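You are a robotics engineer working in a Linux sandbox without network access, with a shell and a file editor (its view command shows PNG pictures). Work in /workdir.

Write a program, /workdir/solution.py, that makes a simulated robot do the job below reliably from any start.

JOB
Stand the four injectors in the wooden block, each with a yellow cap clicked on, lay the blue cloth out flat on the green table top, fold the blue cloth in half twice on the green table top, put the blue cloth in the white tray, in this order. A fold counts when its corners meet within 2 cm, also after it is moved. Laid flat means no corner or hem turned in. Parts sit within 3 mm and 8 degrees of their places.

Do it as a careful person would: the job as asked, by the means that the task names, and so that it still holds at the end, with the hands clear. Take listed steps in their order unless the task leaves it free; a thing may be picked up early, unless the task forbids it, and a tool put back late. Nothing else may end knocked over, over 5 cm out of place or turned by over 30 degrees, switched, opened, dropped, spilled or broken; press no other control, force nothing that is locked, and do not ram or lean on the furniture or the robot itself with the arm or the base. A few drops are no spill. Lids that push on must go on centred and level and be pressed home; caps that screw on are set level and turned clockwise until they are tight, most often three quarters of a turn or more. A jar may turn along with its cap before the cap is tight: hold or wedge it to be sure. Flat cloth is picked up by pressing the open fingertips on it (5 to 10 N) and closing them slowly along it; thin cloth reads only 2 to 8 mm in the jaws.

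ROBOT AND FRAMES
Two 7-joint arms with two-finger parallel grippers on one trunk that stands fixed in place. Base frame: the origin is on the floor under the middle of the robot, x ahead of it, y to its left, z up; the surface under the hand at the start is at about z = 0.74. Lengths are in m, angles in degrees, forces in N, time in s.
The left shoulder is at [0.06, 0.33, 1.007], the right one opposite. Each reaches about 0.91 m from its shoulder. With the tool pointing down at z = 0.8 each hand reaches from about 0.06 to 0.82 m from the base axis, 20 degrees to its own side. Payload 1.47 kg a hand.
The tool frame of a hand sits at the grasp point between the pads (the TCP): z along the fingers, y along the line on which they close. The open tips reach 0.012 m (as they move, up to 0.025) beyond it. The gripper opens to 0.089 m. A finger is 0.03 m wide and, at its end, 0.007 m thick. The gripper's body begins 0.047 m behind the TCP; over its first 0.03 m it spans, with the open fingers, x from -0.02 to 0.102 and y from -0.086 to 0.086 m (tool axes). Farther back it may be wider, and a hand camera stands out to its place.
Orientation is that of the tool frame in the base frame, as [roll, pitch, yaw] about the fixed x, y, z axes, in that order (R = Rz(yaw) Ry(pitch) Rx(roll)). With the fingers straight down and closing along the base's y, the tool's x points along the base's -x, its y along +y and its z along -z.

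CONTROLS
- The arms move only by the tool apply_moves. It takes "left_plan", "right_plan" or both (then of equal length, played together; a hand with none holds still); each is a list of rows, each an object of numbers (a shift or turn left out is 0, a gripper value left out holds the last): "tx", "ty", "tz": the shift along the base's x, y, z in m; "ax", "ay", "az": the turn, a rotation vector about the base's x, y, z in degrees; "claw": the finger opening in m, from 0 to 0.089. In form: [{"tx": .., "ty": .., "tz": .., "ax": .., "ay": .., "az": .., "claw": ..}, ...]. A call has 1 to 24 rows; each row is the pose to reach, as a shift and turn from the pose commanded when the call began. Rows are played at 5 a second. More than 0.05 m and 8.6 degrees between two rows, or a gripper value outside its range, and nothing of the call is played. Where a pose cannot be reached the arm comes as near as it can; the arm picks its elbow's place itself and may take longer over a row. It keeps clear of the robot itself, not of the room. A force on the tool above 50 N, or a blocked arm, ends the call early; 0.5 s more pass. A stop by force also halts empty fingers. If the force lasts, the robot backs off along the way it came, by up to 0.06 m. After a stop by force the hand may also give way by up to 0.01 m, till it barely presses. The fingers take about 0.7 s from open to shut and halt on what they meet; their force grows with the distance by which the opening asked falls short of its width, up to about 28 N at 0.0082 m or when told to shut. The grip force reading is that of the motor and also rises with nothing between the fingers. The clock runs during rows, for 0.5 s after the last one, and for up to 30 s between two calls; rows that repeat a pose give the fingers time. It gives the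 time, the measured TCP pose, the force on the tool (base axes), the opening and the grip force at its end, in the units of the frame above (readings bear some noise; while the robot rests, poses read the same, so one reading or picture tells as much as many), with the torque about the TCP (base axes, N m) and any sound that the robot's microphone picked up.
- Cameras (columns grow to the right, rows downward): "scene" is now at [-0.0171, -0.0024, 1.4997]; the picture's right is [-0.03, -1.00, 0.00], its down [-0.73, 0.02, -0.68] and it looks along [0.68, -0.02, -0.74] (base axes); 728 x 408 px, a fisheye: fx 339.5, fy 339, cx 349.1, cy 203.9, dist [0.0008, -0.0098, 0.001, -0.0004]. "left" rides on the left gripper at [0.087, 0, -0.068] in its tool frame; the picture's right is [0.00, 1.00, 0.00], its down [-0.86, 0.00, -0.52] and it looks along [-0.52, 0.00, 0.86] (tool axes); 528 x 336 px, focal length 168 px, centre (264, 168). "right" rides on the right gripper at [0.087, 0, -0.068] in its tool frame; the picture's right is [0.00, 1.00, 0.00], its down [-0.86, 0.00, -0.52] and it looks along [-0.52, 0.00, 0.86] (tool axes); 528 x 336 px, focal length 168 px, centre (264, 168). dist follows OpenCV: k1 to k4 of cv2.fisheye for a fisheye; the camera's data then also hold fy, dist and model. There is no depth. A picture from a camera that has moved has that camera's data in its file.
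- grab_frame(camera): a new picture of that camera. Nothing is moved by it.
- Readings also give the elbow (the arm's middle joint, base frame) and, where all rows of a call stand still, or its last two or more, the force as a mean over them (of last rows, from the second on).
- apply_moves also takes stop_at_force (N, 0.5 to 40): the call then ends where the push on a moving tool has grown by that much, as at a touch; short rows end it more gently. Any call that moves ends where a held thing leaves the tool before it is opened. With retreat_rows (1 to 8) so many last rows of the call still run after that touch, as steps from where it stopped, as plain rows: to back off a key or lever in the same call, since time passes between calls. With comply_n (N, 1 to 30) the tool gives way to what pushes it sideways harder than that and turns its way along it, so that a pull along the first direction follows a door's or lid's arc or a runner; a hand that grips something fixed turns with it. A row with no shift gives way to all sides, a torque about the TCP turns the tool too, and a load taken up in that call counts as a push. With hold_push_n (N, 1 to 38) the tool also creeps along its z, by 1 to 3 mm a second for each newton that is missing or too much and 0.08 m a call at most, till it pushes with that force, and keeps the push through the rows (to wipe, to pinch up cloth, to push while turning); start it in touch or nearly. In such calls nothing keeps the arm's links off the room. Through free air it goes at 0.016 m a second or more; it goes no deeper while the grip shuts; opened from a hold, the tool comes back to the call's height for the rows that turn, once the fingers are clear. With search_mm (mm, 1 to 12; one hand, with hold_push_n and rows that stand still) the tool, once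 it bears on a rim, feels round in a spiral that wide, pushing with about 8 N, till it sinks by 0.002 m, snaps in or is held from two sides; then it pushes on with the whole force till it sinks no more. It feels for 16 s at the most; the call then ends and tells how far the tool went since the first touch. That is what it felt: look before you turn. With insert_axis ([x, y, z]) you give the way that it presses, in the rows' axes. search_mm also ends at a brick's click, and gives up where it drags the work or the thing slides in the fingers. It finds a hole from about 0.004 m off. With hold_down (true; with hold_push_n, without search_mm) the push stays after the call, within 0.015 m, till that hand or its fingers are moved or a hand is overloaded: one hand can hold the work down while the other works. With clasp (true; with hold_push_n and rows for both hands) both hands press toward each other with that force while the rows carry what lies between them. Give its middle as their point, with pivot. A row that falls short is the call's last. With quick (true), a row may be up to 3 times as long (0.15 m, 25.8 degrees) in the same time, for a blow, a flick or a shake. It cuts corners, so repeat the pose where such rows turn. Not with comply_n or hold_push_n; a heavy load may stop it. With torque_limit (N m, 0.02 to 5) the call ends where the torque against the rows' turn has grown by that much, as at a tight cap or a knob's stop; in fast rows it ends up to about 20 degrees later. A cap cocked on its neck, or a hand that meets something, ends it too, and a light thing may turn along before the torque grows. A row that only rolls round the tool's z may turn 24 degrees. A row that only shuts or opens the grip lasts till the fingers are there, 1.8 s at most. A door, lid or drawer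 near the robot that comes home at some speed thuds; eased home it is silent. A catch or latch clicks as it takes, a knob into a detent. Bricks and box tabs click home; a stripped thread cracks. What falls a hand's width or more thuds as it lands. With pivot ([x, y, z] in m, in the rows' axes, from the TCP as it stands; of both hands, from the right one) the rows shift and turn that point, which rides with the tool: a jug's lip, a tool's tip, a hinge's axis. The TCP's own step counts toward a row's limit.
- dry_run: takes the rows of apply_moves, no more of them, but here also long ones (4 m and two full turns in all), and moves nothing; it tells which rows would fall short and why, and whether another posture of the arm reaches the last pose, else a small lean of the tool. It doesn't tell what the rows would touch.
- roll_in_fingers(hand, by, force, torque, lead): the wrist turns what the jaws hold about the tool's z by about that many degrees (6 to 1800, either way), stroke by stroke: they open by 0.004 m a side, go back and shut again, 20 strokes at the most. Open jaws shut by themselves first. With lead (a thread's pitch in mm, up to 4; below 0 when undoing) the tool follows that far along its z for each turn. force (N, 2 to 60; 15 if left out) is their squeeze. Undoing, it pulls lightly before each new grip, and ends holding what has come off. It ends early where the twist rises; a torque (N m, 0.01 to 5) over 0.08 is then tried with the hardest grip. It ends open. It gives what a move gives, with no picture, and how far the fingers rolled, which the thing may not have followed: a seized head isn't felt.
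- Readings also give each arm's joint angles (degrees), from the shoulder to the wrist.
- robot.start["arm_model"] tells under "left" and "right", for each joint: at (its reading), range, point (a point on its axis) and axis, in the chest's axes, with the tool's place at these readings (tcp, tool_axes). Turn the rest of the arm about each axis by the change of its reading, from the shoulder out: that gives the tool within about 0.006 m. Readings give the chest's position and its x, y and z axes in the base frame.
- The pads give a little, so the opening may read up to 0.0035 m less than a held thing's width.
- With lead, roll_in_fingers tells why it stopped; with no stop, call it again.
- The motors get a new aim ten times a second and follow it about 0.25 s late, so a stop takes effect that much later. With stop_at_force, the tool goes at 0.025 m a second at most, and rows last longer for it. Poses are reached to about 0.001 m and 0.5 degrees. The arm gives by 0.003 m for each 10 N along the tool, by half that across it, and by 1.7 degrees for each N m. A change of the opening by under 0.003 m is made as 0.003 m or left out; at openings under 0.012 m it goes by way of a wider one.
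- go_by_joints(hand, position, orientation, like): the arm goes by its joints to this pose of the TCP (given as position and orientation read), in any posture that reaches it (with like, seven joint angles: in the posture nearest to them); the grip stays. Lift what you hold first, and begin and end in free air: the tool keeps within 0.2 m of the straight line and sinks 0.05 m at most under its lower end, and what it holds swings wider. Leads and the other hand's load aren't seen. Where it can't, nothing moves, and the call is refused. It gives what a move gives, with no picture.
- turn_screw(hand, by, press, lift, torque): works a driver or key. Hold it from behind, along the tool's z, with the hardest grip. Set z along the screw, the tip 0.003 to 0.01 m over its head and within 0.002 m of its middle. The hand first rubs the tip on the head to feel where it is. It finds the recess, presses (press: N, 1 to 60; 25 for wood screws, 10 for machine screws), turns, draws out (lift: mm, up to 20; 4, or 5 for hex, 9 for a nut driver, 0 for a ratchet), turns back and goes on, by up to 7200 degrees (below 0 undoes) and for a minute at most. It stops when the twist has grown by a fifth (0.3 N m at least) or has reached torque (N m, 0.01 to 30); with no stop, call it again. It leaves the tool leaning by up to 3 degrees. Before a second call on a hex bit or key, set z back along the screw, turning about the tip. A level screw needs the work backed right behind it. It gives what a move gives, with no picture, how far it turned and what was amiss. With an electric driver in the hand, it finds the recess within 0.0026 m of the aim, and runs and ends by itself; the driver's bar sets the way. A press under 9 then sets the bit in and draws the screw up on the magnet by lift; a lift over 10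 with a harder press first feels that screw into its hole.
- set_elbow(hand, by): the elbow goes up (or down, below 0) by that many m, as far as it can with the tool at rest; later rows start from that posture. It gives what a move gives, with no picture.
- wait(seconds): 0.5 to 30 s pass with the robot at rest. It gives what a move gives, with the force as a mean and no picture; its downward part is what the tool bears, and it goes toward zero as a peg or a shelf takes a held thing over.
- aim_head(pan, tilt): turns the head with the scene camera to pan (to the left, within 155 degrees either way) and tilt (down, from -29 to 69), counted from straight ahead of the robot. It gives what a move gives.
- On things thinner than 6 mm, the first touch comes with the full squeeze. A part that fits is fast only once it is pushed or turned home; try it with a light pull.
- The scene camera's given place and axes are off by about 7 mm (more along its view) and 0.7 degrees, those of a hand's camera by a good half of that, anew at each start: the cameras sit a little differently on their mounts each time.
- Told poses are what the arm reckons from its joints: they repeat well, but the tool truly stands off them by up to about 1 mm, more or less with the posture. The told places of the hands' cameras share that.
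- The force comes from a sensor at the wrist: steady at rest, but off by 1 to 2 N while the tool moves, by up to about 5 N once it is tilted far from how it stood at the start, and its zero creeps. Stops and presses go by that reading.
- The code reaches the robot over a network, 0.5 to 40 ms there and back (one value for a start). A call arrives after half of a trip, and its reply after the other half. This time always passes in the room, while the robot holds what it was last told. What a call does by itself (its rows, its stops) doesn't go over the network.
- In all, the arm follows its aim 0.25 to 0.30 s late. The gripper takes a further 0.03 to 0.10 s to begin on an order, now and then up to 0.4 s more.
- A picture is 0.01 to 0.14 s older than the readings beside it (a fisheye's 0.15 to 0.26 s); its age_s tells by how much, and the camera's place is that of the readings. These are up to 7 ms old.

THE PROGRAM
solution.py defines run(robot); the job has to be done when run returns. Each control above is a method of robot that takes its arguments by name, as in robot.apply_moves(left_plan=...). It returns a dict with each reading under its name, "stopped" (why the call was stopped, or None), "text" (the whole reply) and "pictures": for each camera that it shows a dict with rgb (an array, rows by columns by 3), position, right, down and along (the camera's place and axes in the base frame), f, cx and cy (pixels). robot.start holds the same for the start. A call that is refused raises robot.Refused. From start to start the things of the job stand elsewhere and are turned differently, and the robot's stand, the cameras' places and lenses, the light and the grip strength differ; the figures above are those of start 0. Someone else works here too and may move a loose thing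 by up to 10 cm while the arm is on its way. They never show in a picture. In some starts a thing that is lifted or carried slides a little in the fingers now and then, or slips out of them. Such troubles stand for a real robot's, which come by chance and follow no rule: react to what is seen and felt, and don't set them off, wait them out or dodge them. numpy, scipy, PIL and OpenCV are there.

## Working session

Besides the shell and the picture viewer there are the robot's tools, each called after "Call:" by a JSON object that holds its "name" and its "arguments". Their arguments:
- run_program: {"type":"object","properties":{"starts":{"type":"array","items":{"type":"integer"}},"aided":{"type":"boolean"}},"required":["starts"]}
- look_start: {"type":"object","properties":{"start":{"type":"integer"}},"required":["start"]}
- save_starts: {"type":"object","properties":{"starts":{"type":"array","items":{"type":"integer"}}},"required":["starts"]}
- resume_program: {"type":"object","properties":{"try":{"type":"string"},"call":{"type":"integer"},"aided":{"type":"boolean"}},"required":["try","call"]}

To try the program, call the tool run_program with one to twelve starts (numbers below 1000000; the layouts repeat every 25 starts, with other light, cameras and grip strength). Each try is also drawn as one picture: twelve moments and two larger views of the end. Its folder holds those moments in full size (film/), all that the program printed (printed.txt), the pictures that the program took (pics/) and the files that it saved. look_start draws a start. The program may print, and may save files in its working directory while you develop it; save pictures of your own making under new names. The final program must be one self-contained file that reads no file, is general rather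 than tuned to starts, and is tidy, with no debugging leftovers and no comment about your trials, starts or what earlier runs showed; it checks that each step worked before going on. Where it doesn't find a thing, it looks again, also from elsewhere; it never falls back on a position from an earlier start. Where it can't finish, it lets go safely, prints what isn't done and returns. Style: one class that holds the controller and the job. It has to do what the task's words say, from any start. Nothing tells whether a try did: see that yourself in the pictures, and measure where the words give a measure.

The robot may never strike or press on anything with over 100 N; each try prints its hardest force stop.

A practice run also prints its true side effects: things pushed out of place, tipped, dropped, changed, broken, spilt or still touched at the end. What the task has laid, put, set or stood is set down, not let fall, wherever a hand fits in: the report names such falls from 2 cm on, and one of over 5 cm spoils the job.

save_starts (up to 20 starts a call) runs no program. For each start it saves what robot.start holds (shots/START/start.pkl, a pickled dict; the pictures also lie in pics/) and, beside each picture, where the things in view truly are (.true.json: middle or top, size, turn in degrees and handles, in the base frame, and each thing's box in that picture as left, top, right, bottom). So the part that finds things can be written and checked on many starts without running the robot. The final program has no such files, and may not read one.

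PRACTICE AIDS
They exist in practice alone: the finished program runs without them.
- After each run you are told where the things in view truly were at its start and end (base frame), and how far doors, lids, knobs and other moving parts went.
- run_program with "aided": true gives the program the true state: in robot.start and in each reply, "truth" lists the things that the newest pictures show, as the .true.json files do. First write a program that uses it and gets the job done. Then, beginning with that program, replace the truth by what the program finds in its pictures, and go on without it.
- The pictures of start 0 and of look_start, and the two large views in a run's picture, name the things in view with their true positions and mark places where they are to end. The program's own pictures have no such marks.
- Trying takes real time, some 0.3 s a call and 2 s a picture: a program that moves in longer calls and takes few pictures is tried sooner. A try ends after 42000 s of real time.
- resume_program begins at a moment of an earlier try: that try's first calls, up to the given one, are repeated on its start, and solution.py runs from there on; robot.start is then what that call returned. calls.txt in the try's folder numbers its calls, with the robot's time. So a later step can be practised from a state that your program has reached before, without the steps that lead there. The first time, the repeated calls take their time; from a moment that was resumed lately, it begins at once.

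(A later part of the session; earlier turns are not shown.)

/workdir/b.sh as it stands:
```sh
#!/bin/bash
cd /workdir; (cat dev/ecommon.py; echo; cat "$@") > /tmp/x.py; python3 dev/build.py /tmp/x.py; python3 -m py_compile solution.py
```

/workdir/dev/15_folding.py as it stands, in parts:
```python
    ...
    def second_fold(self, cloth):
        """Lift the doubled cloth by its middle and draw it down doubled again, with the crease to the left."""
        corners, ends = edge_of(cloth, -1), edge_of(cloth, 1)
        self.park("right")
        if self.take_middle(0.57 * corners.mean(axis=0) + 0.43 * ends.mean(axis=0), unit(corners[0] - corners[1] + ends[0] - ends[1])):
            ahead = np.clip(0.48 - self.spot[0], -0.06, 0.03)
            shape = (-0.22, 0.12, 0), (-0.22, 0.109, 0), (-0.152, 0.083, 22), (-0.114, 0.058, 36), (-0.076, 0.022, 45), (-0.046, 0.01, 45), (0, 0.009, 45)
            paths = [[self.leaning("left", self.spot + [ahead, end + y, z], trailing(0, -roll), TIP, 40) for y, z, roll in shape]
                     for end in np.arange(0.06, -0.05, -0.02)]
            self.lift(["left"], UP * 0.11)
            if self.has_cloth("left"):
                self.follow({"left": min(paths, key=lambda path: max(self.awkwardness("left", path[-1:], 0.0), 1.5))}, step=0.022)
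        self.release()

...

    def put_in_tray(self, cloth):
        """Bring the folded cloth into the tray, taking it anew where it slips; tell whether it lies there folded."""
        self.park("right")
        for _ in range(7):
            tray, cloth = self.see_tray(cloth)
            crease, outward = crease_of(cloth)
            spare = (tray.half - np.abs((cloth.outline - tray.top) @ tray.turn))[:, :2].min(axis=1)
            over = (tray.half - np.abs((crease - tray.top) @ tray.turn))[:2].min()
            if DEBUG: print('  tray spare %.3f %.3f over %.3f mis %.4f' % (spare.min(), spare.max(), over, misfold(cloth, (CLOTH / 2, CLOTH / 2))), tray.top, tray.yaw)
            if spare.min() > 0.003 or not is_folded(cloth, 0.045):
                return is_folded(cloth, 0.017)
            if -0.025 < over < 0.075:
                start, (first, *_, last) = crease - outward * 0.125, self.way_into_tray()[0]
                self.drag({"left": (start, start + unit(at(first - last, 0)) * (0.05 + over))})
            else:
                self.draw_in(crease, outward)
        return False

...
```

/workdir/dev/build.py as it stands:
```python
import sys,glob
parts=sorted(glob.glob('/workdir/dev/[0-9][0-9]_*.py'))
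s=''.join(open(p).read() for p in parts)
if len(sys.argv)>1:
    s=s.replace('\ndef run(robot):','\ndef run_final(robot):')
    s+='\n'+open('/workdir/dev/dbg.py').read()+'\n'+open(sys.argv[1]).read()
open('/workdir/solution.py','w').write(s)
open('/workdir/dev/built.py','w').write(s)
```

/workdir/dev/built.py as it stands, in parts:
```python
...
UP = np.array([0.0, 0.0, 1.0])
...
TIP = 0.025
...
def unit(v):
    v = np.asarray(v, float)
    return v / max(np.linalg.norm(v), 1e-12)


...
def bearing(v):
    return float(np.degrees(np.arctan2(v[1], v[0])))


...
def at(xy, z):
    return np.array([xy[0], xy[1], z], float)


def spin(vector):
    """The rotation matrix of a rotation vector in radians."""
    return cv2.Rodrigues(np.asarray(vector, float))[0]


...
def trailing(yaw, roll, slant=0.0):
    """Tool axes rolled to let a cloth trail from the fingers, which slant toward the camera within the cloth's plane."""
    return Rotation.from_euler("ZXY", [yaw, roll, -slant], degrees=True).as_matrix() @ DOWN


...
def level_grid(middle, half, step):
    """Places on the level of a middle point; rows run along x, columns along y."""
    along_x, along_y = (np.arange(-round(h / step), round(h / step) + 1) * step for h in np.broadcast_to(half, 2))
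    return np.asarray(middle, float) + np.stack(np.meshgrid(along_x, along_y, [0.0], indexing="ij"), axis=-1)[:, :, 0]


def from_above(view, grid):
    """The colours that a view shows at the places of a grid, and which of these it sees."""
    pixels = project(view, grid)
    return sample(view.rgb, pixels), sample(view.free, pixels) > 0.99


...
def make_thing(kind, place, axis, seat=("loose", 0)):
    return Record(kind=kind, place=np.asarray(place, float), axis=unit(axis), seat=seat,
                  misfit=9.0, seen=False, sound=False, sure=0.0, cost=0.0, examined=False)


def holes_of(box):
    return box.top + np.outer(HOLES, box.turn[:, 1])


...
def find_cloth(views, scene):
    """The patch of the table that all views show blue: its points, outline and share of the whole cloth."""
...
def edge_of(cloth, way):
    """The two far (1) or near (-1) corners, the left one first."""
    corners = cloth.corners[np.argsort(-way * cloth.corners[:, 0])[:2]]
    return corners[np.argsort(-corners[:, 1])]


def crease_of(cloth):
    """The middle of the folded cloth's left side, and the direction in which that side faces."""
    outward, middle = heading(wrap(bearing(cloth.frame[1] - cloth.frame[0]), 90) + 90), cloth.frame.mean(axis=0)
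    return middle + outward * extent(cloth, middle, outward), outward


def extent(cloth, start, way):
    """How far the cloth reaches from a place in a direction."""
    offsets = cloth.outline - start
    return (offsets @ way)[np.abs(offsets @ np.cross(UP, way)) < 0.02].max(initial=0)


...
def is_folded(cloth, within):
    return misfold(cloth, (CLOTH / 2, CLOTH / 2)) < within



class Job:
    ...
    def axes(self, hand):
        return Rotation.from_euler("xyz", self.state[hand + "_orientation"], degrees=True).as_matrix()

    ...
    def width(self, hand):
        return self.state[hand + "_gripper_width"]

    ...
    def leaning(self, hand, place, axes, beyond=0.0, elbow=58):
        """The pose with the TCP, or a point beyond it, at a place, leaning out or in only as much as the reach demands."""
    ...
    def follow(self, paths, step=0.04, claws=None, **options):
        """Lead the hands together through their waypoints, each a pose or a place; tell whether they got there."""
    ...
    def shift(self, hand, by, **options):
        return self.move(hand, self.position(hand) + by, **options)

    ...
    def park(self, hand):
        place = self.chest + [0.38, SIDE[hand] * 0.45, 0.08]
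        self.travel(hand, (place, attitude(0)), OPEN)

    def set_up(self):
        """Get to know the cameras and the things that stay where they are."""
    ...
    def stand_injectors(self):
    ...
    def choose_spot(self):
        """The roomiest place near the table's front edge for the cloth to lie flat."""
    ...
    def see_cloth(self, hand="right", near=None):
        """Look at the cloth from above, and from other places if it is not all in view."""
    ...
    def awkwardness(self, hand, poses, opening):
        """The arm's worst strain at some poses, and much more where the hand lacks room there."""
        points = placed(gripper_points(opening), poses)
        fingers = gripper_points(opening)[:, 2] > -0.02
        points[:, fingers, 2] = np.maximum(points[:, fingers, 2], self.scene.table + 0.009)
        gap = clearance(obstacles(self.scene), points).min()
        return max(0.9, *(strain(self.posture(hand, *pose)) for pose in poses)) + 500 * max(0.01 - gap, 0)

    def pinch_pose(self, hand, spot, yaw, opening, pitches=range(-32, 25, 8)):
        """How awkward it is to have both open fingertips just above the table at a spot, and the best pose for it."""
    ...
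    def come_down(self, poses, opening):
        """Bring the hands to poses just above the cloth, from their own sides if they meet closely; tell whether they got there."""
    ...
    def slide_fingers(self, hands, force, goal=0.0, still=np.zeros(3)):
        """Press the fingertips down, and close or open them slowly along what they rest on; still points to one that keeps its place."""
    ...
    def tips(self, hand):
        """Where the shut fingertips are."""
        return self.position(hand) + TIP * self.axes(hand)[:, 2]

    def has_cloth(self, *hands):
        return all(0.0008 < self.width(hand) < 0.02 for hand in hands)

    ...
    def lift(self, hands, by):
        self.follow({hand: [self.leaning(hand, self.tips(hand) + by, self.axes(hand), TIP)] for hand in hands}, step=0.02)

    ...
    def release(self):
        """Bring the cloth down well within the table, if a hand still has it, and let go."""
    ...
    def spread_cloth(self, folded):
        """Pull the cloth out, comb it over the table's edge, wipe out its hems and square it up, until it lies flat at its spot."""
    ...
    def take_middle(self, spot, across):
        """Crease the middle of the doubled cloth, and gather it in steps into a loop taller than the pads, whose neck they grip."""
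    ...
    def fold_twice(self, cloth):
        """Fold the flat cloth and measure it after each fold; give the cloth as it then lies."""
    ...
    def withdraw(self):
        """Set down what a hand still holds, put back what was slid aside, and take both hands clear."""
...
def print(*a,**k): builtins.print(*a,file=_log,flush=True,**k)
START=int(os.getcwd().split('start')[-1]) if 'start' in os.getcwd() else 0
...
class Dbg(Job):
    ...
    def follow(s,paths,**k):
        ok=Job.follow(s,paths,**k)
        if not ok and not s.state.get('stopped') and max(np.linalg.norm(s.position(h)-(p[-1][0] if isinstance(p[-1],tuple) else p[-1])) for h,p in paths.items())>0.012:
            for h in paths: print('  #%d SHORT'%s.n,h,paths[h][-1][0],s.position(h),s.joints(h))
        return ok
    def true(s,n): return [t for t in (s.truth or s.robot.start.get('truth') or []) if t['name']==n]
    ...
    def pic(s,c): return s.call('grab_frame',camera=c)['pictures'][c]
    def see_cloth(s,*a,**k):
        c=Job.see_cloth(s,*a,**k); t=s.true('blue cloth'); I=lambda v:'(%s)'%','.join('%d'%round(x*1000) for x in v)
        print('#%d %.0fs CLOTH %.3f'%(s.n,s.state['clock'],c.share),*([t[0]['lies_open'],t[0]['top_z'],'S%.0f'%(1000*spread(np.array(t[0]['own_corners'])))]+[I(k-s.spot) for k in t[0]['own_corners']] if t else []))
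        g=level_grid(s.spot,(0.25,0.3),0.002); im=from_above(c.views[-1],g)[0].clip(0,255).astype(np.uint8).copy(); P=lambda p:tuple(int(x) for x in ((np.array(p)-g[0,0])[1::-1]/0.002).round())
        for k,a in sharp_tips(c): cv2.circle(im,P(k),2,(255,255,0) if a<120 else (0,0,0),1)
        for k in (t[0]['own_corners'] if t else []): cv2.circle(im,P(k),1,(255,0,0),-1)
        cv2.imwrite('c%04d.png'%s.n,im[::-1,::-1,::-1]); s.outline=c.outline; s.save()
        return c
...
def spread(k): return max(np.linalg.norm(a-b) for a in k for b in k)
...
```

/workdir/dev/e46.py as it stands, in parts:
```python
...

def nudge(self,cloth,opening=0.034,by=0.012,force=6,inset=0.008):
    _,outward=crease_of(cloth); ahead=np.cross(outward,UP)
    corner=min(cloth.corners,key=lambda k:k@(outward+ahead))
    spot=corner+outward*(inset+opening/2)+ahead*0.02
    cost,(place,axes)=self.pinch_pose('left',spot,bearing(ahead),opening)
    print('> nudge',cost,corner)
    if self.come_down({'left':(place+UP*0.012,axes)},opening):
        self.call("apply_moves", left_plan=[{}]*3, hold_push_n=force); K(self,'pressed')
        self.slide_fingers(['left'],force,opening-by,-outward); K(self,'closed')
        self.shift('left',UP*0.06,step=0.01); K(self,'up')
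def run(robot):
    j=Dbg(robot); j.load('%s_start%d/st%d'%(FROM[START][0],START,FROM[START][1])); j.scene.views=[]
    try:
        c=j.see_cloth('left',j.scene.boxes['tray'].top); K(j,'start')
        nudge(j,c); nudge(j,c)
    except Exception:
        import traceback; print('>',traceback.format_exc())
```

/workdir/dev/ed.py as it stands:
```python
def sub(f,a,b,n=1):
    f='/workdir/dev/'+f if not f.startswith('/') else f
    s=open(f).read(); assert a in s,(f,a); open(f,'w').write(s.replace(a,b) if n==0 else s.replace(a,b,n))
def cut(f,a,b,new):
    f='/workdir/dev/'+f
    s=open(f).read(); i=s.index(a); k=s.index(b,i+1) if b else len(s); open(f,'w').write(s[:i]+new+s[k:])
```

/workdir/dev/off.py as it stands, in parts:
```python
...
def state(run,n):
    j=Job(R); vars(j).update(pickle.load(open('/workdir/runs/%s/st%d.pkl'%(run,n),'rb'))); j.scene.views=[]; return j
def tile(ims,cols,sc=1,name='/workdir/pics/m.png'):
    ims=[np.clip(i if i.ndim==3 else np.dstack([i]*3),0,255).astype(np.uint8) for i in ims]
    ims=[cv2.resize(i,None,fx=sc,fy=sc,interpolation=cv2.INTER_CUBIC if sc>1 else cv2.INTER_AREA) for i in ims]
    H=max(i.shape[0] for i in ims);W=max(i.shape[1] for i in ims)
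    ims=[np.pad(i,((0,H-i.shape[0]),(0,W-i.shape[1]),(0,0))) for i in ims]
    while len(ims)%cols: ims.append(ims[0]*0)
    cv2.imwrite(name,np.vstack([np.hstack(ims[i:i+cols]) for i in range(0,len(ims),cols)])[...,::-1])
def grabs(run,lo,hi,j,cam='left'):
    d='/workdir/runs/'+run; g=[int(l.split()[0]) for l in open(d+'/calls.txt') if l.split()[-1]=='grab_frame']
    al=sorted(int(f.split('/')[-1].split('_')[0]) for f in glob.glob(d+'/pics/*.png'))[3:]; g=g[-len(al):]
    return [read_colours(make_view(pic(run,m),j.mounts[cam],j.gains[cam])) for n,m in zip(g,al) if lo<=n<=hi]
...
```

```bash
cd /workdir; grep -h "^>" -A0 runs/112*/log.txt | cut -c1-200; tail -3 runs/112*/log.txt | cut -c1-200
```

```text
>#7 start    S22 d [-3.  1. -1. 16.] z [ 6.  7. 11. 18.] tip [-73.  32. 262.] w 0.0887 top 0.768
> nudge 0.9097776048910843 [0.7463 0.2428 0.743 ]
>#11 pressed  S25 d [-3.  1. -1. 18.] z [ 6.  6. 11. 20.] tip [21. 28.  2.] w 0.0339 top 0.768
>#14 closed   S28 d [-3.  1. -1. 16.] z [ 5.  7. 11. 26.] tip [21. 26. -0.] w 0.0223 top 0.768
>#16 up       S23 d [-2.  0.  0. 15.] z [ 6.  6. 11. 21.] tip [17. 33. 55.] w 0.022 top 0.767
> nudge 0.9097776048910843 [0.7463 0.2428 0.743 ]
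>#20 pressed  S16 d [-2.  0.  0. 12.] z [ 6.  6. 11. 11.] tip [18. 40.  3.] w 0.0339 top 0.767
>#23 closed   S17 d [-2.  1. -1. 13.] z [6. 7. 8. 8.] tip [18. 34.  2.] w 0.0215 top 0.764
>#25 up       S15 d [-1.  0.  0. 11.] z [ 6.  6. 11. 12.] tip [15. 39. 56.] w 0.0212 top 0.764
>#20 pressed  S16 d [-2.  0.  0. 12.] z [ 6.  6. 11. 11.] tip [18. 40.  3.] w 0.0339 top 0.767
>#23 closed   S17 d [-2.  1. -1. 13.] z [6. 7. 8. 8.] tip [18. 34.  2.] w 0.0215 top 0.764
>#25 up       S15 d [-1.  0.  0. 11.] z [ 6.  6. 11. 12.] tip [15. 39. 56.] w 0.0212 top 0.764
```

```bash
cd /workdir && cat > /tmp/t.py <<'E'
exec(open('/workdir/dev/off.py').read())
import re
ims=[]
for run,n in (('110_start225',1134),('110_start231',1024),('110_start232',826),('110_start233',1161),('110_start235',1043),('110_start237',1351),('110_start239',1131),('111_start208',96)):
    j=state(run,n); o=243 if run[:3]=='111' else 0
    V=grabs(run,n+o-5,n+o,j)[-2:]; c=find_cloth(V,j.scene)
    l=[l for l in open('/workdir/runs/%s/log.txt'%run) if l.startswith('#%d '%n) and 'CLOTH' in l][0]
    K=np.array([eval(x) for x in re.findall(r'\([-\d,]+\)',l)])/1000+j.spot
    _,out=crease_of(c); ah=np.cross(out,UP); corner=min(c.corners,key=lambda k:k@(out+ah))
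    s=corner+ah*0.025+out*0.05; e=s-out*extent(c,s,-out)
    print(run,((K-corner)@out*1000).round(),((K-e)@out*1000).round(),((K-corner)@ah*1000).round())
    g=level_grid(at(corner+[0.03,0.03,0],0.75),0.06,0.0007)
    ims+=[from_above(v,g)[0][::-1,::-1]*1.3 for v in V]
tile(ims,8)
E
python3 /tmp/t.py
```

```text
110_start225 [-4. -3. -6. -5.] [ 0.  1. -1. -1.] [-1.  4.  3. -0.]
110_start231 [-3. -2.  7. -4.] [-1. -0.  9. -2.] [-4. -2. -7. -2.]
110_start232 [-1. -4. 14. -2.] [ 2. -2. 17.  0.] [-3. -1. -5. -0.]
110_start233 [21. -2.  2.  0.] [26.  3.  6.  5.] [-5.  1. -1.  0.]
110_start235 [-3. 15. -1. -2.] [-1. 17.  1.  0.] [ 1. -0. -1. -2.]
110_start237 [ 2. -2. 14. -1.] [ 4. -0. 16.  1.] [-4. -0.  0. -2.]
110_start239 [-2. -3. -2.  2.] [1. 1. 2. 6.] [-0.  2. -2.  1.]
111_start208 [-3. -4. 12. -6.] [ 1. -0. 16. -2.] [-2.  0. -3.  1.]
```

View /workdir/pics/m.png

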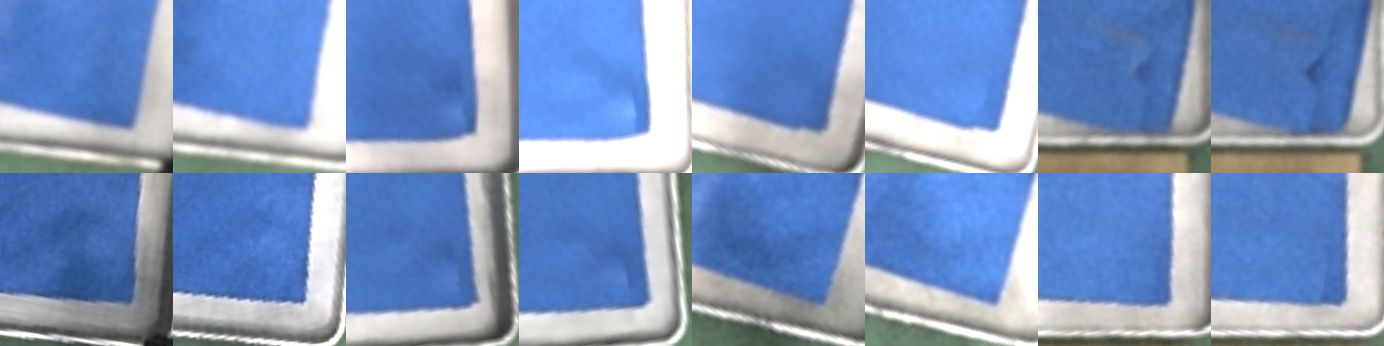

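```bash
cd /workdir && python3 - <<'E'
exec(open('dev/ed.py').read())
sub('e46.py','''    spot=corner+outward*(inset+opening/2)+ahead*0.02
''','''    start=corner+ahead*0.02+outward*0.05
    spot=start+outward*(inset+opening/2-extent(cloth,start,-outward))
''')
sub('e46.py','nudge(j,c); nudge(j,c)',"nudge(j,c); c=j.see_cloth('left',c.middle); nudge(j,c)")
E
./b.sh dev/e46.py
```

```text
(no output)
```

Call:
{"name": "resume_program", "arguments": {"try": "111_start208", "call": 339, "aided": true}}

```text
start 208: the program ran to its end; ended at 722 s after 31 calls; force stops 0; side effects: none; picture: runs/113_start208/film.png
truly, at the start (base frame, m): tested injector middle [0.498, 0.36, 0.765], turned 11.0 degrees; tested injector middle [0.67, 0.348, 0.802], turned -90.0 degrees; tested injector middle [0.67, 0.302, 0.802], turned -90.0 degrees; tested injector middle [0.67, 0.256, 0.802], turned -90.0 degrees; yellow dust cap middle [0.45, 0.322, 0.759], turned -179.0 degrees; yellow dust cap middle [0.485, 0.238, 0.759], turned 19.0 degrees; yellow dust cap middle [0.436, 0.252, 0.747], turned -178.0 degrees; blue cloth middle [0.559, -0.361, 0.761], its own corners [[0.61, -0.28, 0.741], [0.6, -0.404, 0.741], [0.507, -0.378, 0.741], [0.596, -0.277, 0.748]], 20% lying open; green table top top [0.77, 0.14, 0.74], turned -90.0 degrees; cloth tray top [0.84, 0.325, 0.744], turned -90.0 degrees; carrying block middle [0.572, 0.325, 0.777], turned -90.0 degrees; injector board middle [0.58, 0.325, 0.77], turned -90.0 degrees
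truly, at the end (base frame, m): tested injector middle [0.498, 0.36, 0.765], turned 11.0 degrees; tested injector middle [0.67, 0.348, 0.802], turned -90.0 degrees; tested injector middle [0.67, 0.302, 0.802], turned -90.0 degrees; tested injector middle [0.67, 0.256, 0.802], turned -90.0 degrees; blue cloth middle [0.817, 0.3, 0.749], its own corners [[0.753, 0.215, 0.746], [0.755, 0.215, 0.751], [0.748, 0.228, 0.76], [0.755, 0.213, 0.746]], 26% lying open; green table top top [0.77, 0.14, 0.74], turned -90.0 degrees; cloth tray top [0.84, 0.325, 0.744], turned -90.0 degrees; white tray middle [0.84, 0.325, 0.751], turned -90.0 degrees; injector board middle [0.58, 0.325, 0.77], turned -90.0 degrees; carrying block middle [0.572, 0.325, 0.777], turned -90.0 degrees; folded orange t-shirt middle [0.894, 0.591, 0.769], turned -89.0 degrees; folded orange t-shirt middle [0.911, 0.596, 0.749], turned -91.0 degrees; laundry tray middle [0.57, 0.597, 0.762], turned -90.0 degrees; orange t-shirt middle [0.563, 0.605, 0.783], its own corners (two of the hem, then the upper outer ends) [[0.444, 0.605, 0.749], [0.602, 0.621, 0.745], [0.464, 0.489, 0.756], [0.486, 0.686, 0.749]], the middle of its top edge [0.691, 0.534, 0.746], 14% lying open
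```

```bash
cd /workdir; grep -h "^>" -A0 runs/113*/log.txt | cut -c1-200
```

```text
>#7 start    S22 d [-3.  1. -1. 16.] z [ 6.  7. 11. 18.] tip [-73.  32. 262.] w 0.0887 top 0.768
> nudge 0.9146192735063076 [0.7463 0.2448 0.743 ]
>#11 pressed  S24 d [-3.  1. -1. 17.] z [ 6.  6. 11. 20.] tip [22. 24.  3.] w 0.0339 top 0.768
>#14 closed   S26 d [-3.  1. -1. 16.] z [ 5.  6. 12. 23.] tip [21. 24. -0.] w 0.0212 top 0.768
>#16 up       S23 d [-2.  0.  0. 15.] z [ 6.  6. 11. 20.] tip [18. 31. 55.] w 0.0209 top 0.768
--
> nudge 2.5214154826276394 [0.7523 0.2288 0.743 ]
>#26 pressed  S23 d [-2.  0.  0. 15.] z [ 6.  6. 11. 20.] tip [22. 27.  4.] w 0.0336 top 0.768
>#29 closed   S27 d [-3.  1. -1. 15.] z [ 5.  6. 12. 24.] tip [21. 27. -0.] w 0.022 top 0.767
>#31 up       S22 d [-2.  0.  0. 13.] z [ 6.  6. 11. 20.] tip [17. 32. 55.] w 0.0215 top 0.767
```

```bash
cd /workdir && python3 - <<'E'
exec(open('dev/ed.py').read())
sub('e46.py','inset=0.008):','inset=0.008,roll=6):')
sub('e46.py',"    print('> nudge'","    tip=place+axes[:,2]*TIP; axes=spin(ahead*np.radians(roll))@axes; place=tip-axes[:,2]*TIP\n    print('> nudge'")
sub('e46.py',"nudge(j,c); c=j.see_cloth('left',c.middle); nudge(j,c)","nudge(j,c,inset=0.006); c=j.see_cloth('left',c.middle); nudge(j,c,inset=0.006,roll=10,force=10); c=j.see_cloth('left',c.middle); nudge(j,c,inset=-0.003,roll=12,by=0.018)")
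E
./b.sh dev/e46.py
```

```text
(no output)
```

Call:
{"name": "resume_program", "arguments": {"try": "111_start208", "call": 339, "aided": true}}

```text
start 208: the program ran to its end; ended at 745 s after 50 calls; force stops 0; side effects: none; picture: runs/114_start208/film.png
truly, at the start (base frame, m): tested injector middle [0.498, 0.36, 0.765], turned 11.0 degrees; tested injector middle [0.67, 0.348, 0.802], turned -90.0 degrees; tested injector middle [0.67, 0.302, 0.802], turned -90.0 degrees; tested injector middle [0.67, 0.256, 0.802], turned -90.0 degrees; yellow dust cap middle [0.45, 0.322, 0.759], turned -179.0 degrees; yellow dust cap middle [0.485, 0.238, 0.759], turned 19.0 degrees; yellow dust cap middle [0.436, 0.252, 0.747], turned -178.0 degrees; blue cloth middle [0.559, -0.361, 0.761], its own corners [[0.61, -0.28, 0.741], [0.6, -0.404, 0.741], [0.507, -0.378, 0.741], [0.596, -0.277, 0.748]], 20% lying open; green table top top [0.77, 0.14, 0.74], turned -90.0 degrees; cloth tray top [0.84, 0.325, 0.744], turned -90.0 degrees; carrying block middle [0.572, 0.325, 0.777], turned -90.0 degrees; injector board middle [0.58, 0.325, 0.77], turned -90.0 degrees
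truly, at the end (base frame, m): tested injector middle [0.498, 0.36, 0.765], turned 11.0 degrees; tested injector middle [0.67, 0.348, 0.802], turned -90.0 degrees; tested injector middle [0.67, 0.302, 0.802], turned -90.0 degrees; tested injector middle [0.67, 0.256, 0.802], turned -90.0 degrees; blue cloth middle [0.825, 0.315, 0.749], its own corners [[0.744, 0.247, 0.746], [0.747, 0.246, 0.751], [0.747, 0.245, 0.758], [0.748, 0.244, 0.746]], 25% lying open; green table top top [0.77, 0.14, 0.74], turned -90.0 degrees; cloth tray top [0.84, 0.325, 0.744], turned -90.0 degrees; white tray middle [0.84, 0.325, 0.751], turned -90.0 degrees; injector board middle [0.58, 0.325, 0.77], turned -90.0 degrees; carrying block middle [0.572, 0.325, 0.777], turned -90.0 degrees; folded orange t-shirt middle [0.894, 0.591, 0.769], turned -89.0 degrees; folded orange t-shirt middle [0.911, 0.596, 0.749], turned -91.0 degrees; laundry tray middle [0.57, 0.597, 0.762], turned -90.0 degrees; orange t-shirt middle [0.563, 0.605, 0.783], its own corners (two of the hem, then the upper outer ends) [[0.444, 0.605, 0.749], [0.602, 0.621, 0.745], [0.464, 0.489, 0.756], [0.486, 0.686, 0.749]], the middle of its top edge [0.691, 0.534, 0.746], 14% lying open
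```

```bash
cd /workdir; grep -h "^>" runs/114*/log.txt | cut -c1-200
```

```text
>#7 start    S22 d [-3.  1. -1. 16.] z [ 6.  7. 11. 18.] tip [-74.  32. 262.] w 0.0887 top 0.768
> nudge 0.9175720777038232 [0.7463 0.2448 0.743 ]
>#11 pressed  S24 d [-3.  1. -1. 17.] z [ 5.  6.  8. 19.] tip [22. 24.  4.] w 0.0339 top 0.768
>#14 closed   S19 d [-2.  1. -1.  7.] z [ 5.  6.  7. 21.] tip [22. 16.  2.] w 0.022 top 0.765
>#16 up       S14 d [-3.  1. -1.  7.] z [ 6.  7. 11. 17.] tip [21. 18. 56.] w 0.022 top 0.765
> nudge 0.9115951855535176 [0.7463 0.2448 0.743 ]
>#28 pressed  S9 d [-3.  1. -1.  6.] z [5. 5. 6. 7.] tip [20. 24.  6.] w 0.0345 top 0.765
>#31 closed   S7 d [-2.  1. -1.  5.] z [5. 6. 6. 7.] tip [20. 11.  1.] w 0.0232 top 0.765
>#33 up       S12 d [-3.  1. -1.  6.] z [ 6.  6. 11. 15.] tip [20. 13. 50.] w 0.022 top 0.765
> nudge 0.9739718529362508 [0.7483 0.2508 0.743 ]
>#45 pressed  S11 d [-3.  1. -1.  6.] z [ 6.  6.  8. 14.] tip [22. 15.  5.] w 0.0336 top 0.765
>#48 closed   S18 d [-3.  1. -1. -4.] z [ 4.  5.  6. 22.] tip [22.  6.  2.] w 0.0148 top 0.769
>#50 up       S13 d [-3.  1. -1. -2.] z [ 6.  6. 11. 18.] tip [23. 10. 53.] w 0.0171 top 0.768
```

```bash
cd /workdir && cat > /tmp/e.py <<'E'
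exec(open('/workdir/dev/ed.py').read())
sub('15_folding.py','''    def put_in_tray(self''','''    def even_corners(self, cloth):
        """Carrying draws the top layer back: pin the lower layers at their rim with one fingertip, and push it there with the other."""
        outward, options = crease_of(cloth)[1], []
        ahead, opening = np.cross(outward, UP), 0.038
        for inset in (0.017, 0.027, 0.037):
            start = min(cloth.corners, key=lambda corner: corner @ (outward + ahead)) + ahead * inset + outward * 0.05
            spot = start + outward * (0.006 + opening / 2 - extent(cloth, start, -outward))
            cost, pose = self.pinch_pose("left", spot, bearing(ahead), opening)
            options.append((cost + 50 * inset, pose))
        cost, (place, axes) = min(options, key=lambda option: option[0])
        rolled = spin(ahead * np.radians(7)) @ axes
        if cost < 5 and self.come_down({"left": (place + TIP * (axes - rolled)[:, 2] + UP * 0.012, rolled)}, opening):
            self.slide_fingers(["left"], 7, 0.022, -outward)
            self.shift("left", UP * 0.06, step=0.01)

    def put_in_tray(self''')
sub('15_folding.py','''        self.park("right")
        for _ in range(7):''','''        self.park("right")
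        evened = False
        for _ in range(9):''')
sub('15_folding.py','''            if spare.min() > 0.003 or not is_folded(cloth, 0.045):
                return is_folded(cloth, 0.017)
            if -0.025 < over < 0.075:''','''            inside = spare.min() > (-0.003 if evened else 0.003)
            if not is_folded(cloth, 0.02 if inside else 0.045):
                return False
            if inside and evened:
                return True
            evened = inside
            if inside:
                self.even_corners(cloth)
            elif -0.025 < over < 0.075:''')
E
python3 /tmp/e.py; for s in 225 227 231 232 233 235 237 239; do echo == $s; awk '/CLOTH/{a=b;b=$0} /  flat/{f=$0} /mis1/{print a, f; print "   ", b, $0}' runs/110_start$s/log.txt | cut -c1-170; done
```

```text
== 225
#1036 2157s CLOTH 1.013 0.98 0.748 S446 (-156,-155,1) (-157,160,7) (157,158,5) (156,-157,1)   flat 0.0045 [4. 4. 4. 5.] (0.7, 0)
    #1058 2213s CLOTH 0.521 0.52 0.75 S318 (-126,-155,3) (-126,161,8) (-128,162,1) (-126,-156,1)   mis1 0.0050
== 227
#791 1604s CLOTH 1.022 0.99 0.749 S446 (157,156,8) (161,-157,1) (-154,-158,1) (-155,158,1)   flat 0.0072 [4. 4. 4. 4.] (0.6, -90)
    #811 1657s CLOTH 0.528 0.52 0.746 S318 (-127,157,1) (-126,-161,1) (-126,-158,3) (-126,157,3)   mis1 0.0050
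#1267 2765s CLOTH 1.027 0.98 0.753 S443 (-155,155,3) (154,155,13) (159,-158,1) (-156,-158,1)   flat 0.0057 [3. 4. 5. 4.] (0.6, 0)
    #1287 2815s CLOTH 0.526 0.52 0.766 S318 (-121,160,4) (-125,160,1) (-127,-158,1) (-127,-154,3)   mis1 0.0199
== 231
#927 1933s CLOTH 1.020 1.0 0.748 S444 (160,157,1) (158,-156,1) (-153,-158,1) (-156,157,1)   flat 0.0057 [4. 4. 4. 4.] (0.7, 90)
    #948 1987s CLOTH 0.524 0.49 0.746 S316 (-126,157,1) (-124,-158,1) (-123,-159,2) (-126,157,3)   mis1 0.0060
== 232
#734 1464s CLOTH 1.041 1.0 0.746 S446 (158,158,4) (159,-155,1) (-157,-158,1) (-159,158,1)   flat 0.0063 [3. 3. 4. 3.] (0.8, 91)
    #753 1516s CLOTH 0.536 0.53 0.748 S316 (-127,159,1) (-127,-157,1) (-127,-157,3) (-126,158,3)   mis1 0.0070
== 233
#692 1314s CLOTH 1.029 1.0 0.746 S445 (162,153,1) (162,-158,1) (-154,-158,4) (-152,157,1)   flat 0.0100 [3. 4. 8. 8.] (0.6, -89)
    #713 1368s CLOTH 0.529 0.52 0.748 S316 (-125,156,1) (-127,-159,3) (-127,-158,5) (-122,157,3)   mis1 0.0073
#1050 2155s CLOTH 1.019 0.98 0.748 S443 (-153,-161,1) (-155,150,1) (159,153,6) (159,-157,5)   flat 0.0072 [3. 3. 5. 5.] (0.8, 91)
    #1072 2210s CLOTH 0.527 0.53 0.751 S315 (-124,-157,3) (-124,154,3) (-122,158,1) (-125,-157,1)   mis1 0.0060
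== 235
#949 1897s CLOTH 1.036 0.99 0.751 S446 (158,-159,5) (-157,-155,1) (-154,159,8) (159,157,2)   flat 0.0089 [6. 4. 4. 4.] (1.1, 89)
    #969 1951s CLOTH 0.530 0.53 0.754 S317 (-127,-160,1) (-126,-157,6) (-122,156,10) (-126,157,4)   mis1 0.0050
== 237
#1254 2394s CLOTH 1.038 1.0 0.746 S446 (160,157,6) (161,-156,1) (-154,-157,1) (-155,159,1)   flat 0.0060 [4. 4. 7. 4.] (0.9, 90)
    #1275 2448s CLOTH 0.533 0.5 0.746 S317 (-123,159,1) (-127,-158,4) (-126,-156,6) (-124,159,5)   mis1 0.0069
== 239
#1033 2030s CLOTH 1.048 1.0 0.745 S450 (155,158,3) (158,-159,1) (-158,-165,1) (-160,152,4)   flat 0.0066 [9. 4. 5. 9.] (1.0, -89)
    #1054 2085s CLOTH 0.529 0.53 0.747 S319 (-128,158,1) (-126,-160,1) (-128,-161,3) (-126,155,5)   mis1 0.0050
```

```bash
cd /workdir && ./h.sh 109 110 | cut -c1-200 | grep -o "S[0-9]*([^ ]* m2 [0-9]*" | tr '\n' ';' ; ./pc.sh 110_start225 1 3 1095-1096 ; cat pc.sh | head -20
```

```text
S9(3,-6)(0,-7)(1,-5) m2 6;S16(-3,12)(5,-1)(1,6) m2 8;S13(5,-8)(6,-8)(7,-3) m2 6;S17(-5,-5)(-5,-16)(-3,-15) m2 6;S23(-5,-9)(-14,-16)(-10,1) m2 13;S15(4,-9)(7,-10)(8,-6) m2 8;S40(-1,-10)(-1,23)(-6,28) m2 21;S12(-2,-6)(3,-10)(0,-6) m2 4;S312(2,-3)(2,-312)(2,-311) m2 154;S310(1,308)(-2,310)(1,2) m2 154;S59(-1,-59)(-2,-50)(-3,-51) m2 16;S45(3,-19)(-9,16)(-10,23) m2 20;S24(-1,-1)(12,17)(-7,3) m2 9;S19(4,-17)(9,-16)(3,-7) m2 12;S18(10,-15)(7,-13)(6,-8) m2 8;S29(-15,-22)(-19,-22)(-21,-18) m2 7;S23(-14,18)(-13,9)(-15,11) m2 11;S318(-2,-318)(-2,-314)(4,0) m2 160;S11(1,-10)(3,-10)(0,-6) m2 8;S12(-1,-7)(3,-11)(-1,-3) m2 8;S46(21,13)(-11,32)(-15,40) m2 20;S12(2,-9)(3,-12)(0,-7) m2 6;S11(1,-8)(3,-9)(2,-1) m2 7;S15(2,-8)(6,-13)(4,-6) m2 6;S9(-1,-9)(0,-8)(-3,-5) m2 6;#!/bin/bash
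# pc.sh RUN lo hi [scale cols]: pictures taken between two calls
python3 - "$@" <<'PY'
import sys,glob,cv2,numpy as np
d=glob.glob('/workdir/runs/'+sys.argv[1]+'*')[0]; sc=float(sys.argv[2]); cols=int(sys.argv[3])
g=[int(l.split()[0]) for l in open(d+'/calls.txt') if l.split()[-1]=='grab_frame']
fs=sorted(glob.glob(d+'/pics/*.png'),key=lambda f:int(f.split('/')[-1].split('_')[0]))[3:]; g=g[-len(fs):]
ims=[]
for a in sys.argv[4:]:
  lo,hi=(int(x) for x in (a.split('-')*2)[:2])
  for n,f in zip(g,fs):
    if lo<=n<=hi:
        i=cv2.resize(cv2.imread(f),(int(528*sc),int(336*sc)),interpolation=cv2.INTER_AREA if sc<1 else cv2.INTER_CUBIC); cv2.putText(i,'#%d p%s'%(n,f.split('/')[-1].split('_')[0]),(2,12),0,0.4,(0,255,255),1); ims.append(i)
cols=min(cols,len(ims))
while len(ims)%cols: ims.append(ims[0]*0)
cv2.imwrite('/workdir/pics/m.png',np.vstack([np.hstack(ims[k:k+cols]) for k in range(0,len(ims),cols)]))
PY
```

```bash
cd /workdir && cat > /tmp/u.py <<'E'
import glob,re,numpy as np
for d in sorted(glob.glob('/workdir/runs/1[01]*_start*')+glob.glob('/workdir/runs/09[5-9]*_start*')):
    K1=None
    try: L=open(d+'/log.txt').readlines()
    except: continue
    for l in L:
        if 'CLOTH' in l: K=np.array([eval(x) for x in re.findall(r'\([-\d,]+\)',l)]); n=l.split()[0]
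        if 'mis1' in l: K1=K
        if 'mis2' in l and K1 is not None and len(K)==4 and float(l.split()[1])<0.03:
            m=np.median(K,0); S=max(np.linalg.norm(a-b) for a in K for b in K)
            print(d[-12:],n,'m2',l.split()[1],'S%.0f'%S,' '.join('%s%d>(%d,%d,%d)'%('LR'[int(a[1]<0)],a[2],*(b-m)[:2],b[2]) for a,b in zip(K1,K))); K1=None
E
python3 /tmp/u.py; ./h.sh 109 | grep S24 | cut -c1-250
```

```text
109_start200 #329 m2 0.0060 S9 R1>(0,-1,5) R4>(0,0,8) L4>(0,5,1) L2>(2,0,2)
109_start202 #285 m2 0.0084 S16 L4>(0,-3,1) R1>(4,-4,7) R2>(0,3,7) L5>(-3,9,1)
109_start203 #303 m2 0.0060 S13 R1>(0,-2,5) R7>(1,2,11) L3>(-5,5,1) L1>(0,-2,1)
109_start204 #269 m2 0.0060 S17 L1>(-1,5,2) R1>(-1,-6,4) R3>(1,-5,5) L3>(4,10,1)
109_start204 #642 m2 0.0129 S23 R5>(-6,-11,9) L1>(2,-4,4) L7>(7,4,1) R6>(-2,5,12)
109_start206 #320 m2 0.0080 S15 R2>(1,-2,9) R6>(2,1,12) L5>(-5,7,1) L3>(-1,-1,4)
109_start207 #462 m2 0.0209 S40 R7>(-5,16,12) L12>(1,-11,1) L1>(0,-21,1) R1>(0,11,9)
109_start208 #282 m2 0.0040 S12 L1>(-2,0,3) R2>(3,-4,5) R8>(0,0,11) L4>(0,6,1)
109_start211 #404 m2 0.0160 S59 R1>(0,0,3) R14>(-1,0,10) L3>(1,50,1) L1>(0,-8,1)
109_start212 #283 m2 0.0200 S45 L3>(4,-8,1) L1>(7,-27,1) R4>(-4,8,10) R5>(-5,15,10)
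109_start213 #488 m2 0.0089 S24 R3>(-6,1,8) L4>(12,15,4) L4>(0,-1,1) R1>(0,-2,2)
109_start214 #266 m2 0.0120 S19 L1>(0,-5,4) R1>(5,-4,5) R3>(0,4,7) L3>(-3,11,1)
109_start214 #632 m2 0.0082 S18 L7>(-6,10,1) L1>(3,-4,4) R1>(0,-2,6) R6>(0,2,10)
110_start225 #1096 m2 0.0070 S29 R3>(-4,2,7) L8>(17,20,1) L1>(2,-2,4) R1>(-2,-2,6)
110_start227 #849 m2 0.0114 S23 L1>(0,-1,4) R1>(13,-10,1) R3>(-1,1,5) L3>(0,8,1)
110_start231 #986 m2 0.0084 S11 L1>(0,-2,2) R1>(2,-2,4) R2>(0,2,5) L3>(0,8,1)
110_start232 #790 m2 0.0084 S12 L1>(0,-2,6) R1>(3,-6,7) R3>(0,2,7) L3>(0,5,3)
110_start233 #752 m2 0.0200 S46 L1>(5,-22,1) R3>(-5,9,6) R5>(-9,17,12) L3>(26,-9,1)
110_start233 #1124 m2 0.0058 S12 R3>(-1,1,9) L3>(-1,8,5) L1>(1,-1,6) R1>(2,-4,6)
110_start235 #1007 m2 0.0066 S11 R1>(1,-4,5) R6>(0,3,10) L10>(-1,4,1) L4>(0,-3,2)
110_start237 #1313 m2 0.0060 S15 L1>(-1,-1,5) R4>(3,-6,5) R6>(1,1,9) L5>(-3,7,1)
110_start239 #1092 m2 0.0060 S9 L1>(0,-2,2) R1>(0,-1,3) R3>(-2,1,6) L5>(0,6,1)
  #449 m1 6  2 op 82.1 w 4.8 asym -2.3 rest 204 [-100 -99 96 102] S24(-1,-1)(12,17)(-7,3) m2 9 w0.0116 | TRAY sp18 S24(1,0)(16,11)(-6,15) m 11 DONE 536 1173.3 2099.0710711479187
```

```bash
cd /workdir && cat dev/e36.py; cat > dev/e47.py <<'E'
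def K(j,tag):
    j.pic('left'); t=j.true('blue cloth')
    if t:
        k=np.array(t[0]['own_corners']); tip=j.tips('left')
        if not hasattr(j,'order'): o=np.argsort(-k[:,1]); j.order=[*sorted(o[:2],key=lambda i:-k[i,2]),*sorted(o[2:],key=lambda i:k[i,2])]
        k=k[j.order]; ref=tip if tag=='hang' else at(np.median(k,0),.74)
        print('> %-4s S%2.0f'%(tag,spread(k)*1000),*['(%d,%d,%d)'%tuple(((p-ref)*1000).round()) for p in k],'w%.1f'%(j.width('left')*1000))
END=(-0.114, 0.058, 36), (-0.076, 0.022, 45), (-0.046, 0.01, 45), (0, 0.009, 45)
V=dict(A=((-0.22, 0.12, 0), (-0.22, 0.109, 0), (-0.152, 0.083, 22))+END,
       B=((-0.26, 0.14, 0), (-0.255, 0.126, 0), (-0.17, 0.10, 10), (-0.14, 0.08, 24))+END,
       C=((-0.25, 0.14, 30), (-0.245, 0.124, 30), (-0.16, 0.097, 30), (-0.135, 0.078, 32))+END)
class E(Dbg):
    def second_fold(self, cloth):
        corners, ends = edge_of(cloth, -1), edge_of(cloth, 1)
        self.park("right")
        if self.take_middle(0.57 * corners.mean(axis=0) + 0.43 * ends.mean(axis=0), unit(corners[0] - corners[1] + ends[0] - ends[1])):
            K(self,'took')
            ahead = np.clip(0.48 - self.spot[0], -0.06, 0.03)
            for i,v in enumerate(('CAB','ABC','BCA')[START%3]+'C'):
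                paths = [[self.leaning("left", self.spot + [ahead, end + y, z], trailing(0, -roll), TIP, 40) for y, z, roll in V[v]] for end in np.arange(0.06, -0.05, -0.02)]
                if i: self.follow({'left':[self.leaning('left',self.tips('left')+[0,-0.03,0.08],trailing(0,-25),TIP,40),self.leaning('left',self.tips('left')+[0,-0.1,0.145],trailing(0,0),TIP,40)]},step=0.02)
                else: self.lift(["left"], UP * 0.11)
                if not self.has_cloth('left'): break
                P=min(paths, key=lambda path: max(self.awkwardness("left", path[-1:], 0.0), 1.5))
                if i<3 and v!='A': self.follow({"left":P[:1]},step=0.022); K(self,'hang'); P=P[1:]
                self.follow({"left": P}, step=0.022); K(self,v)
        self.release()
def run(robot):
    j=E(robot); j.limit=900; j.until=T0+2500
    try:
        j.set_up(); j.scene.heaps=[]; j.park('left'); j.choose_spot()
        c=j.fold_twice(j.spread_cloth(False))
        if is_folded(c,0.02): print('> tray',j.put_in_tray(c))
        j.withdraw(); print('DONE',j.n)
    except Exception:
        import traceback; print('>',traceback.format_exc())
E
./b.sh dev/e47.py
```

```text
def run(robot):
    j=Dbg(robot); j.limit=680; j.REST,j.GOAL=((0.205,0.038),(0.178,0.032))[START in (202,204,207,211,214)]; t0=time.time()
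    try:
        j.set_up()
        j.scene.things=[make_thing('injector',h+UP*0.005,UP,(n,i)) for n in ('block','rack') for i,h in enumerate(holes_of(j.scene.boxes[n]))]
        j.put_away_cloth(); t=j.scene.boxes['tray']; K=np.array(j.true('blue cloth')[0]['own_corners']).mean(0)
        for e in ((-0.03,-0.05,0.14),(-0.02,-0.14,0.1)): j.watch('left',K+e,K+lattice((-.03,.06),(-.03,.06),[0]),attitude(0,-30))
        j.withdraw()
        print('DONE',j.n,j.state['clock'],time.time()-t0)
    except Exception:
        import traceback; print(traceback.format_exc())
```

```bash
cd /workdir && python3 - <<'E'
exec(open('dev/ed.py').read())
sub('e47.py',"""        j.set_up(); j.scene.heaps=[];""","""        j.set_up()
        if START<250: j.stand_injectors(); j.withdraw(); print('DONE',j.n); return
        j.scene.things=[make_thing('injector',h+UP*0.005,UP,(n,i)) for n in ('block','rack') for i,h in enumerate(holes_of(j.scene.boxes[n]))]
        j.scene.heaps=[];""")
sub('e47.py','j.limit=900; j.until=T0+2500','j.limit=1100; j.until=T0+2900')
E
./b.sh dev/e47.py
```

```text
(no output)
```

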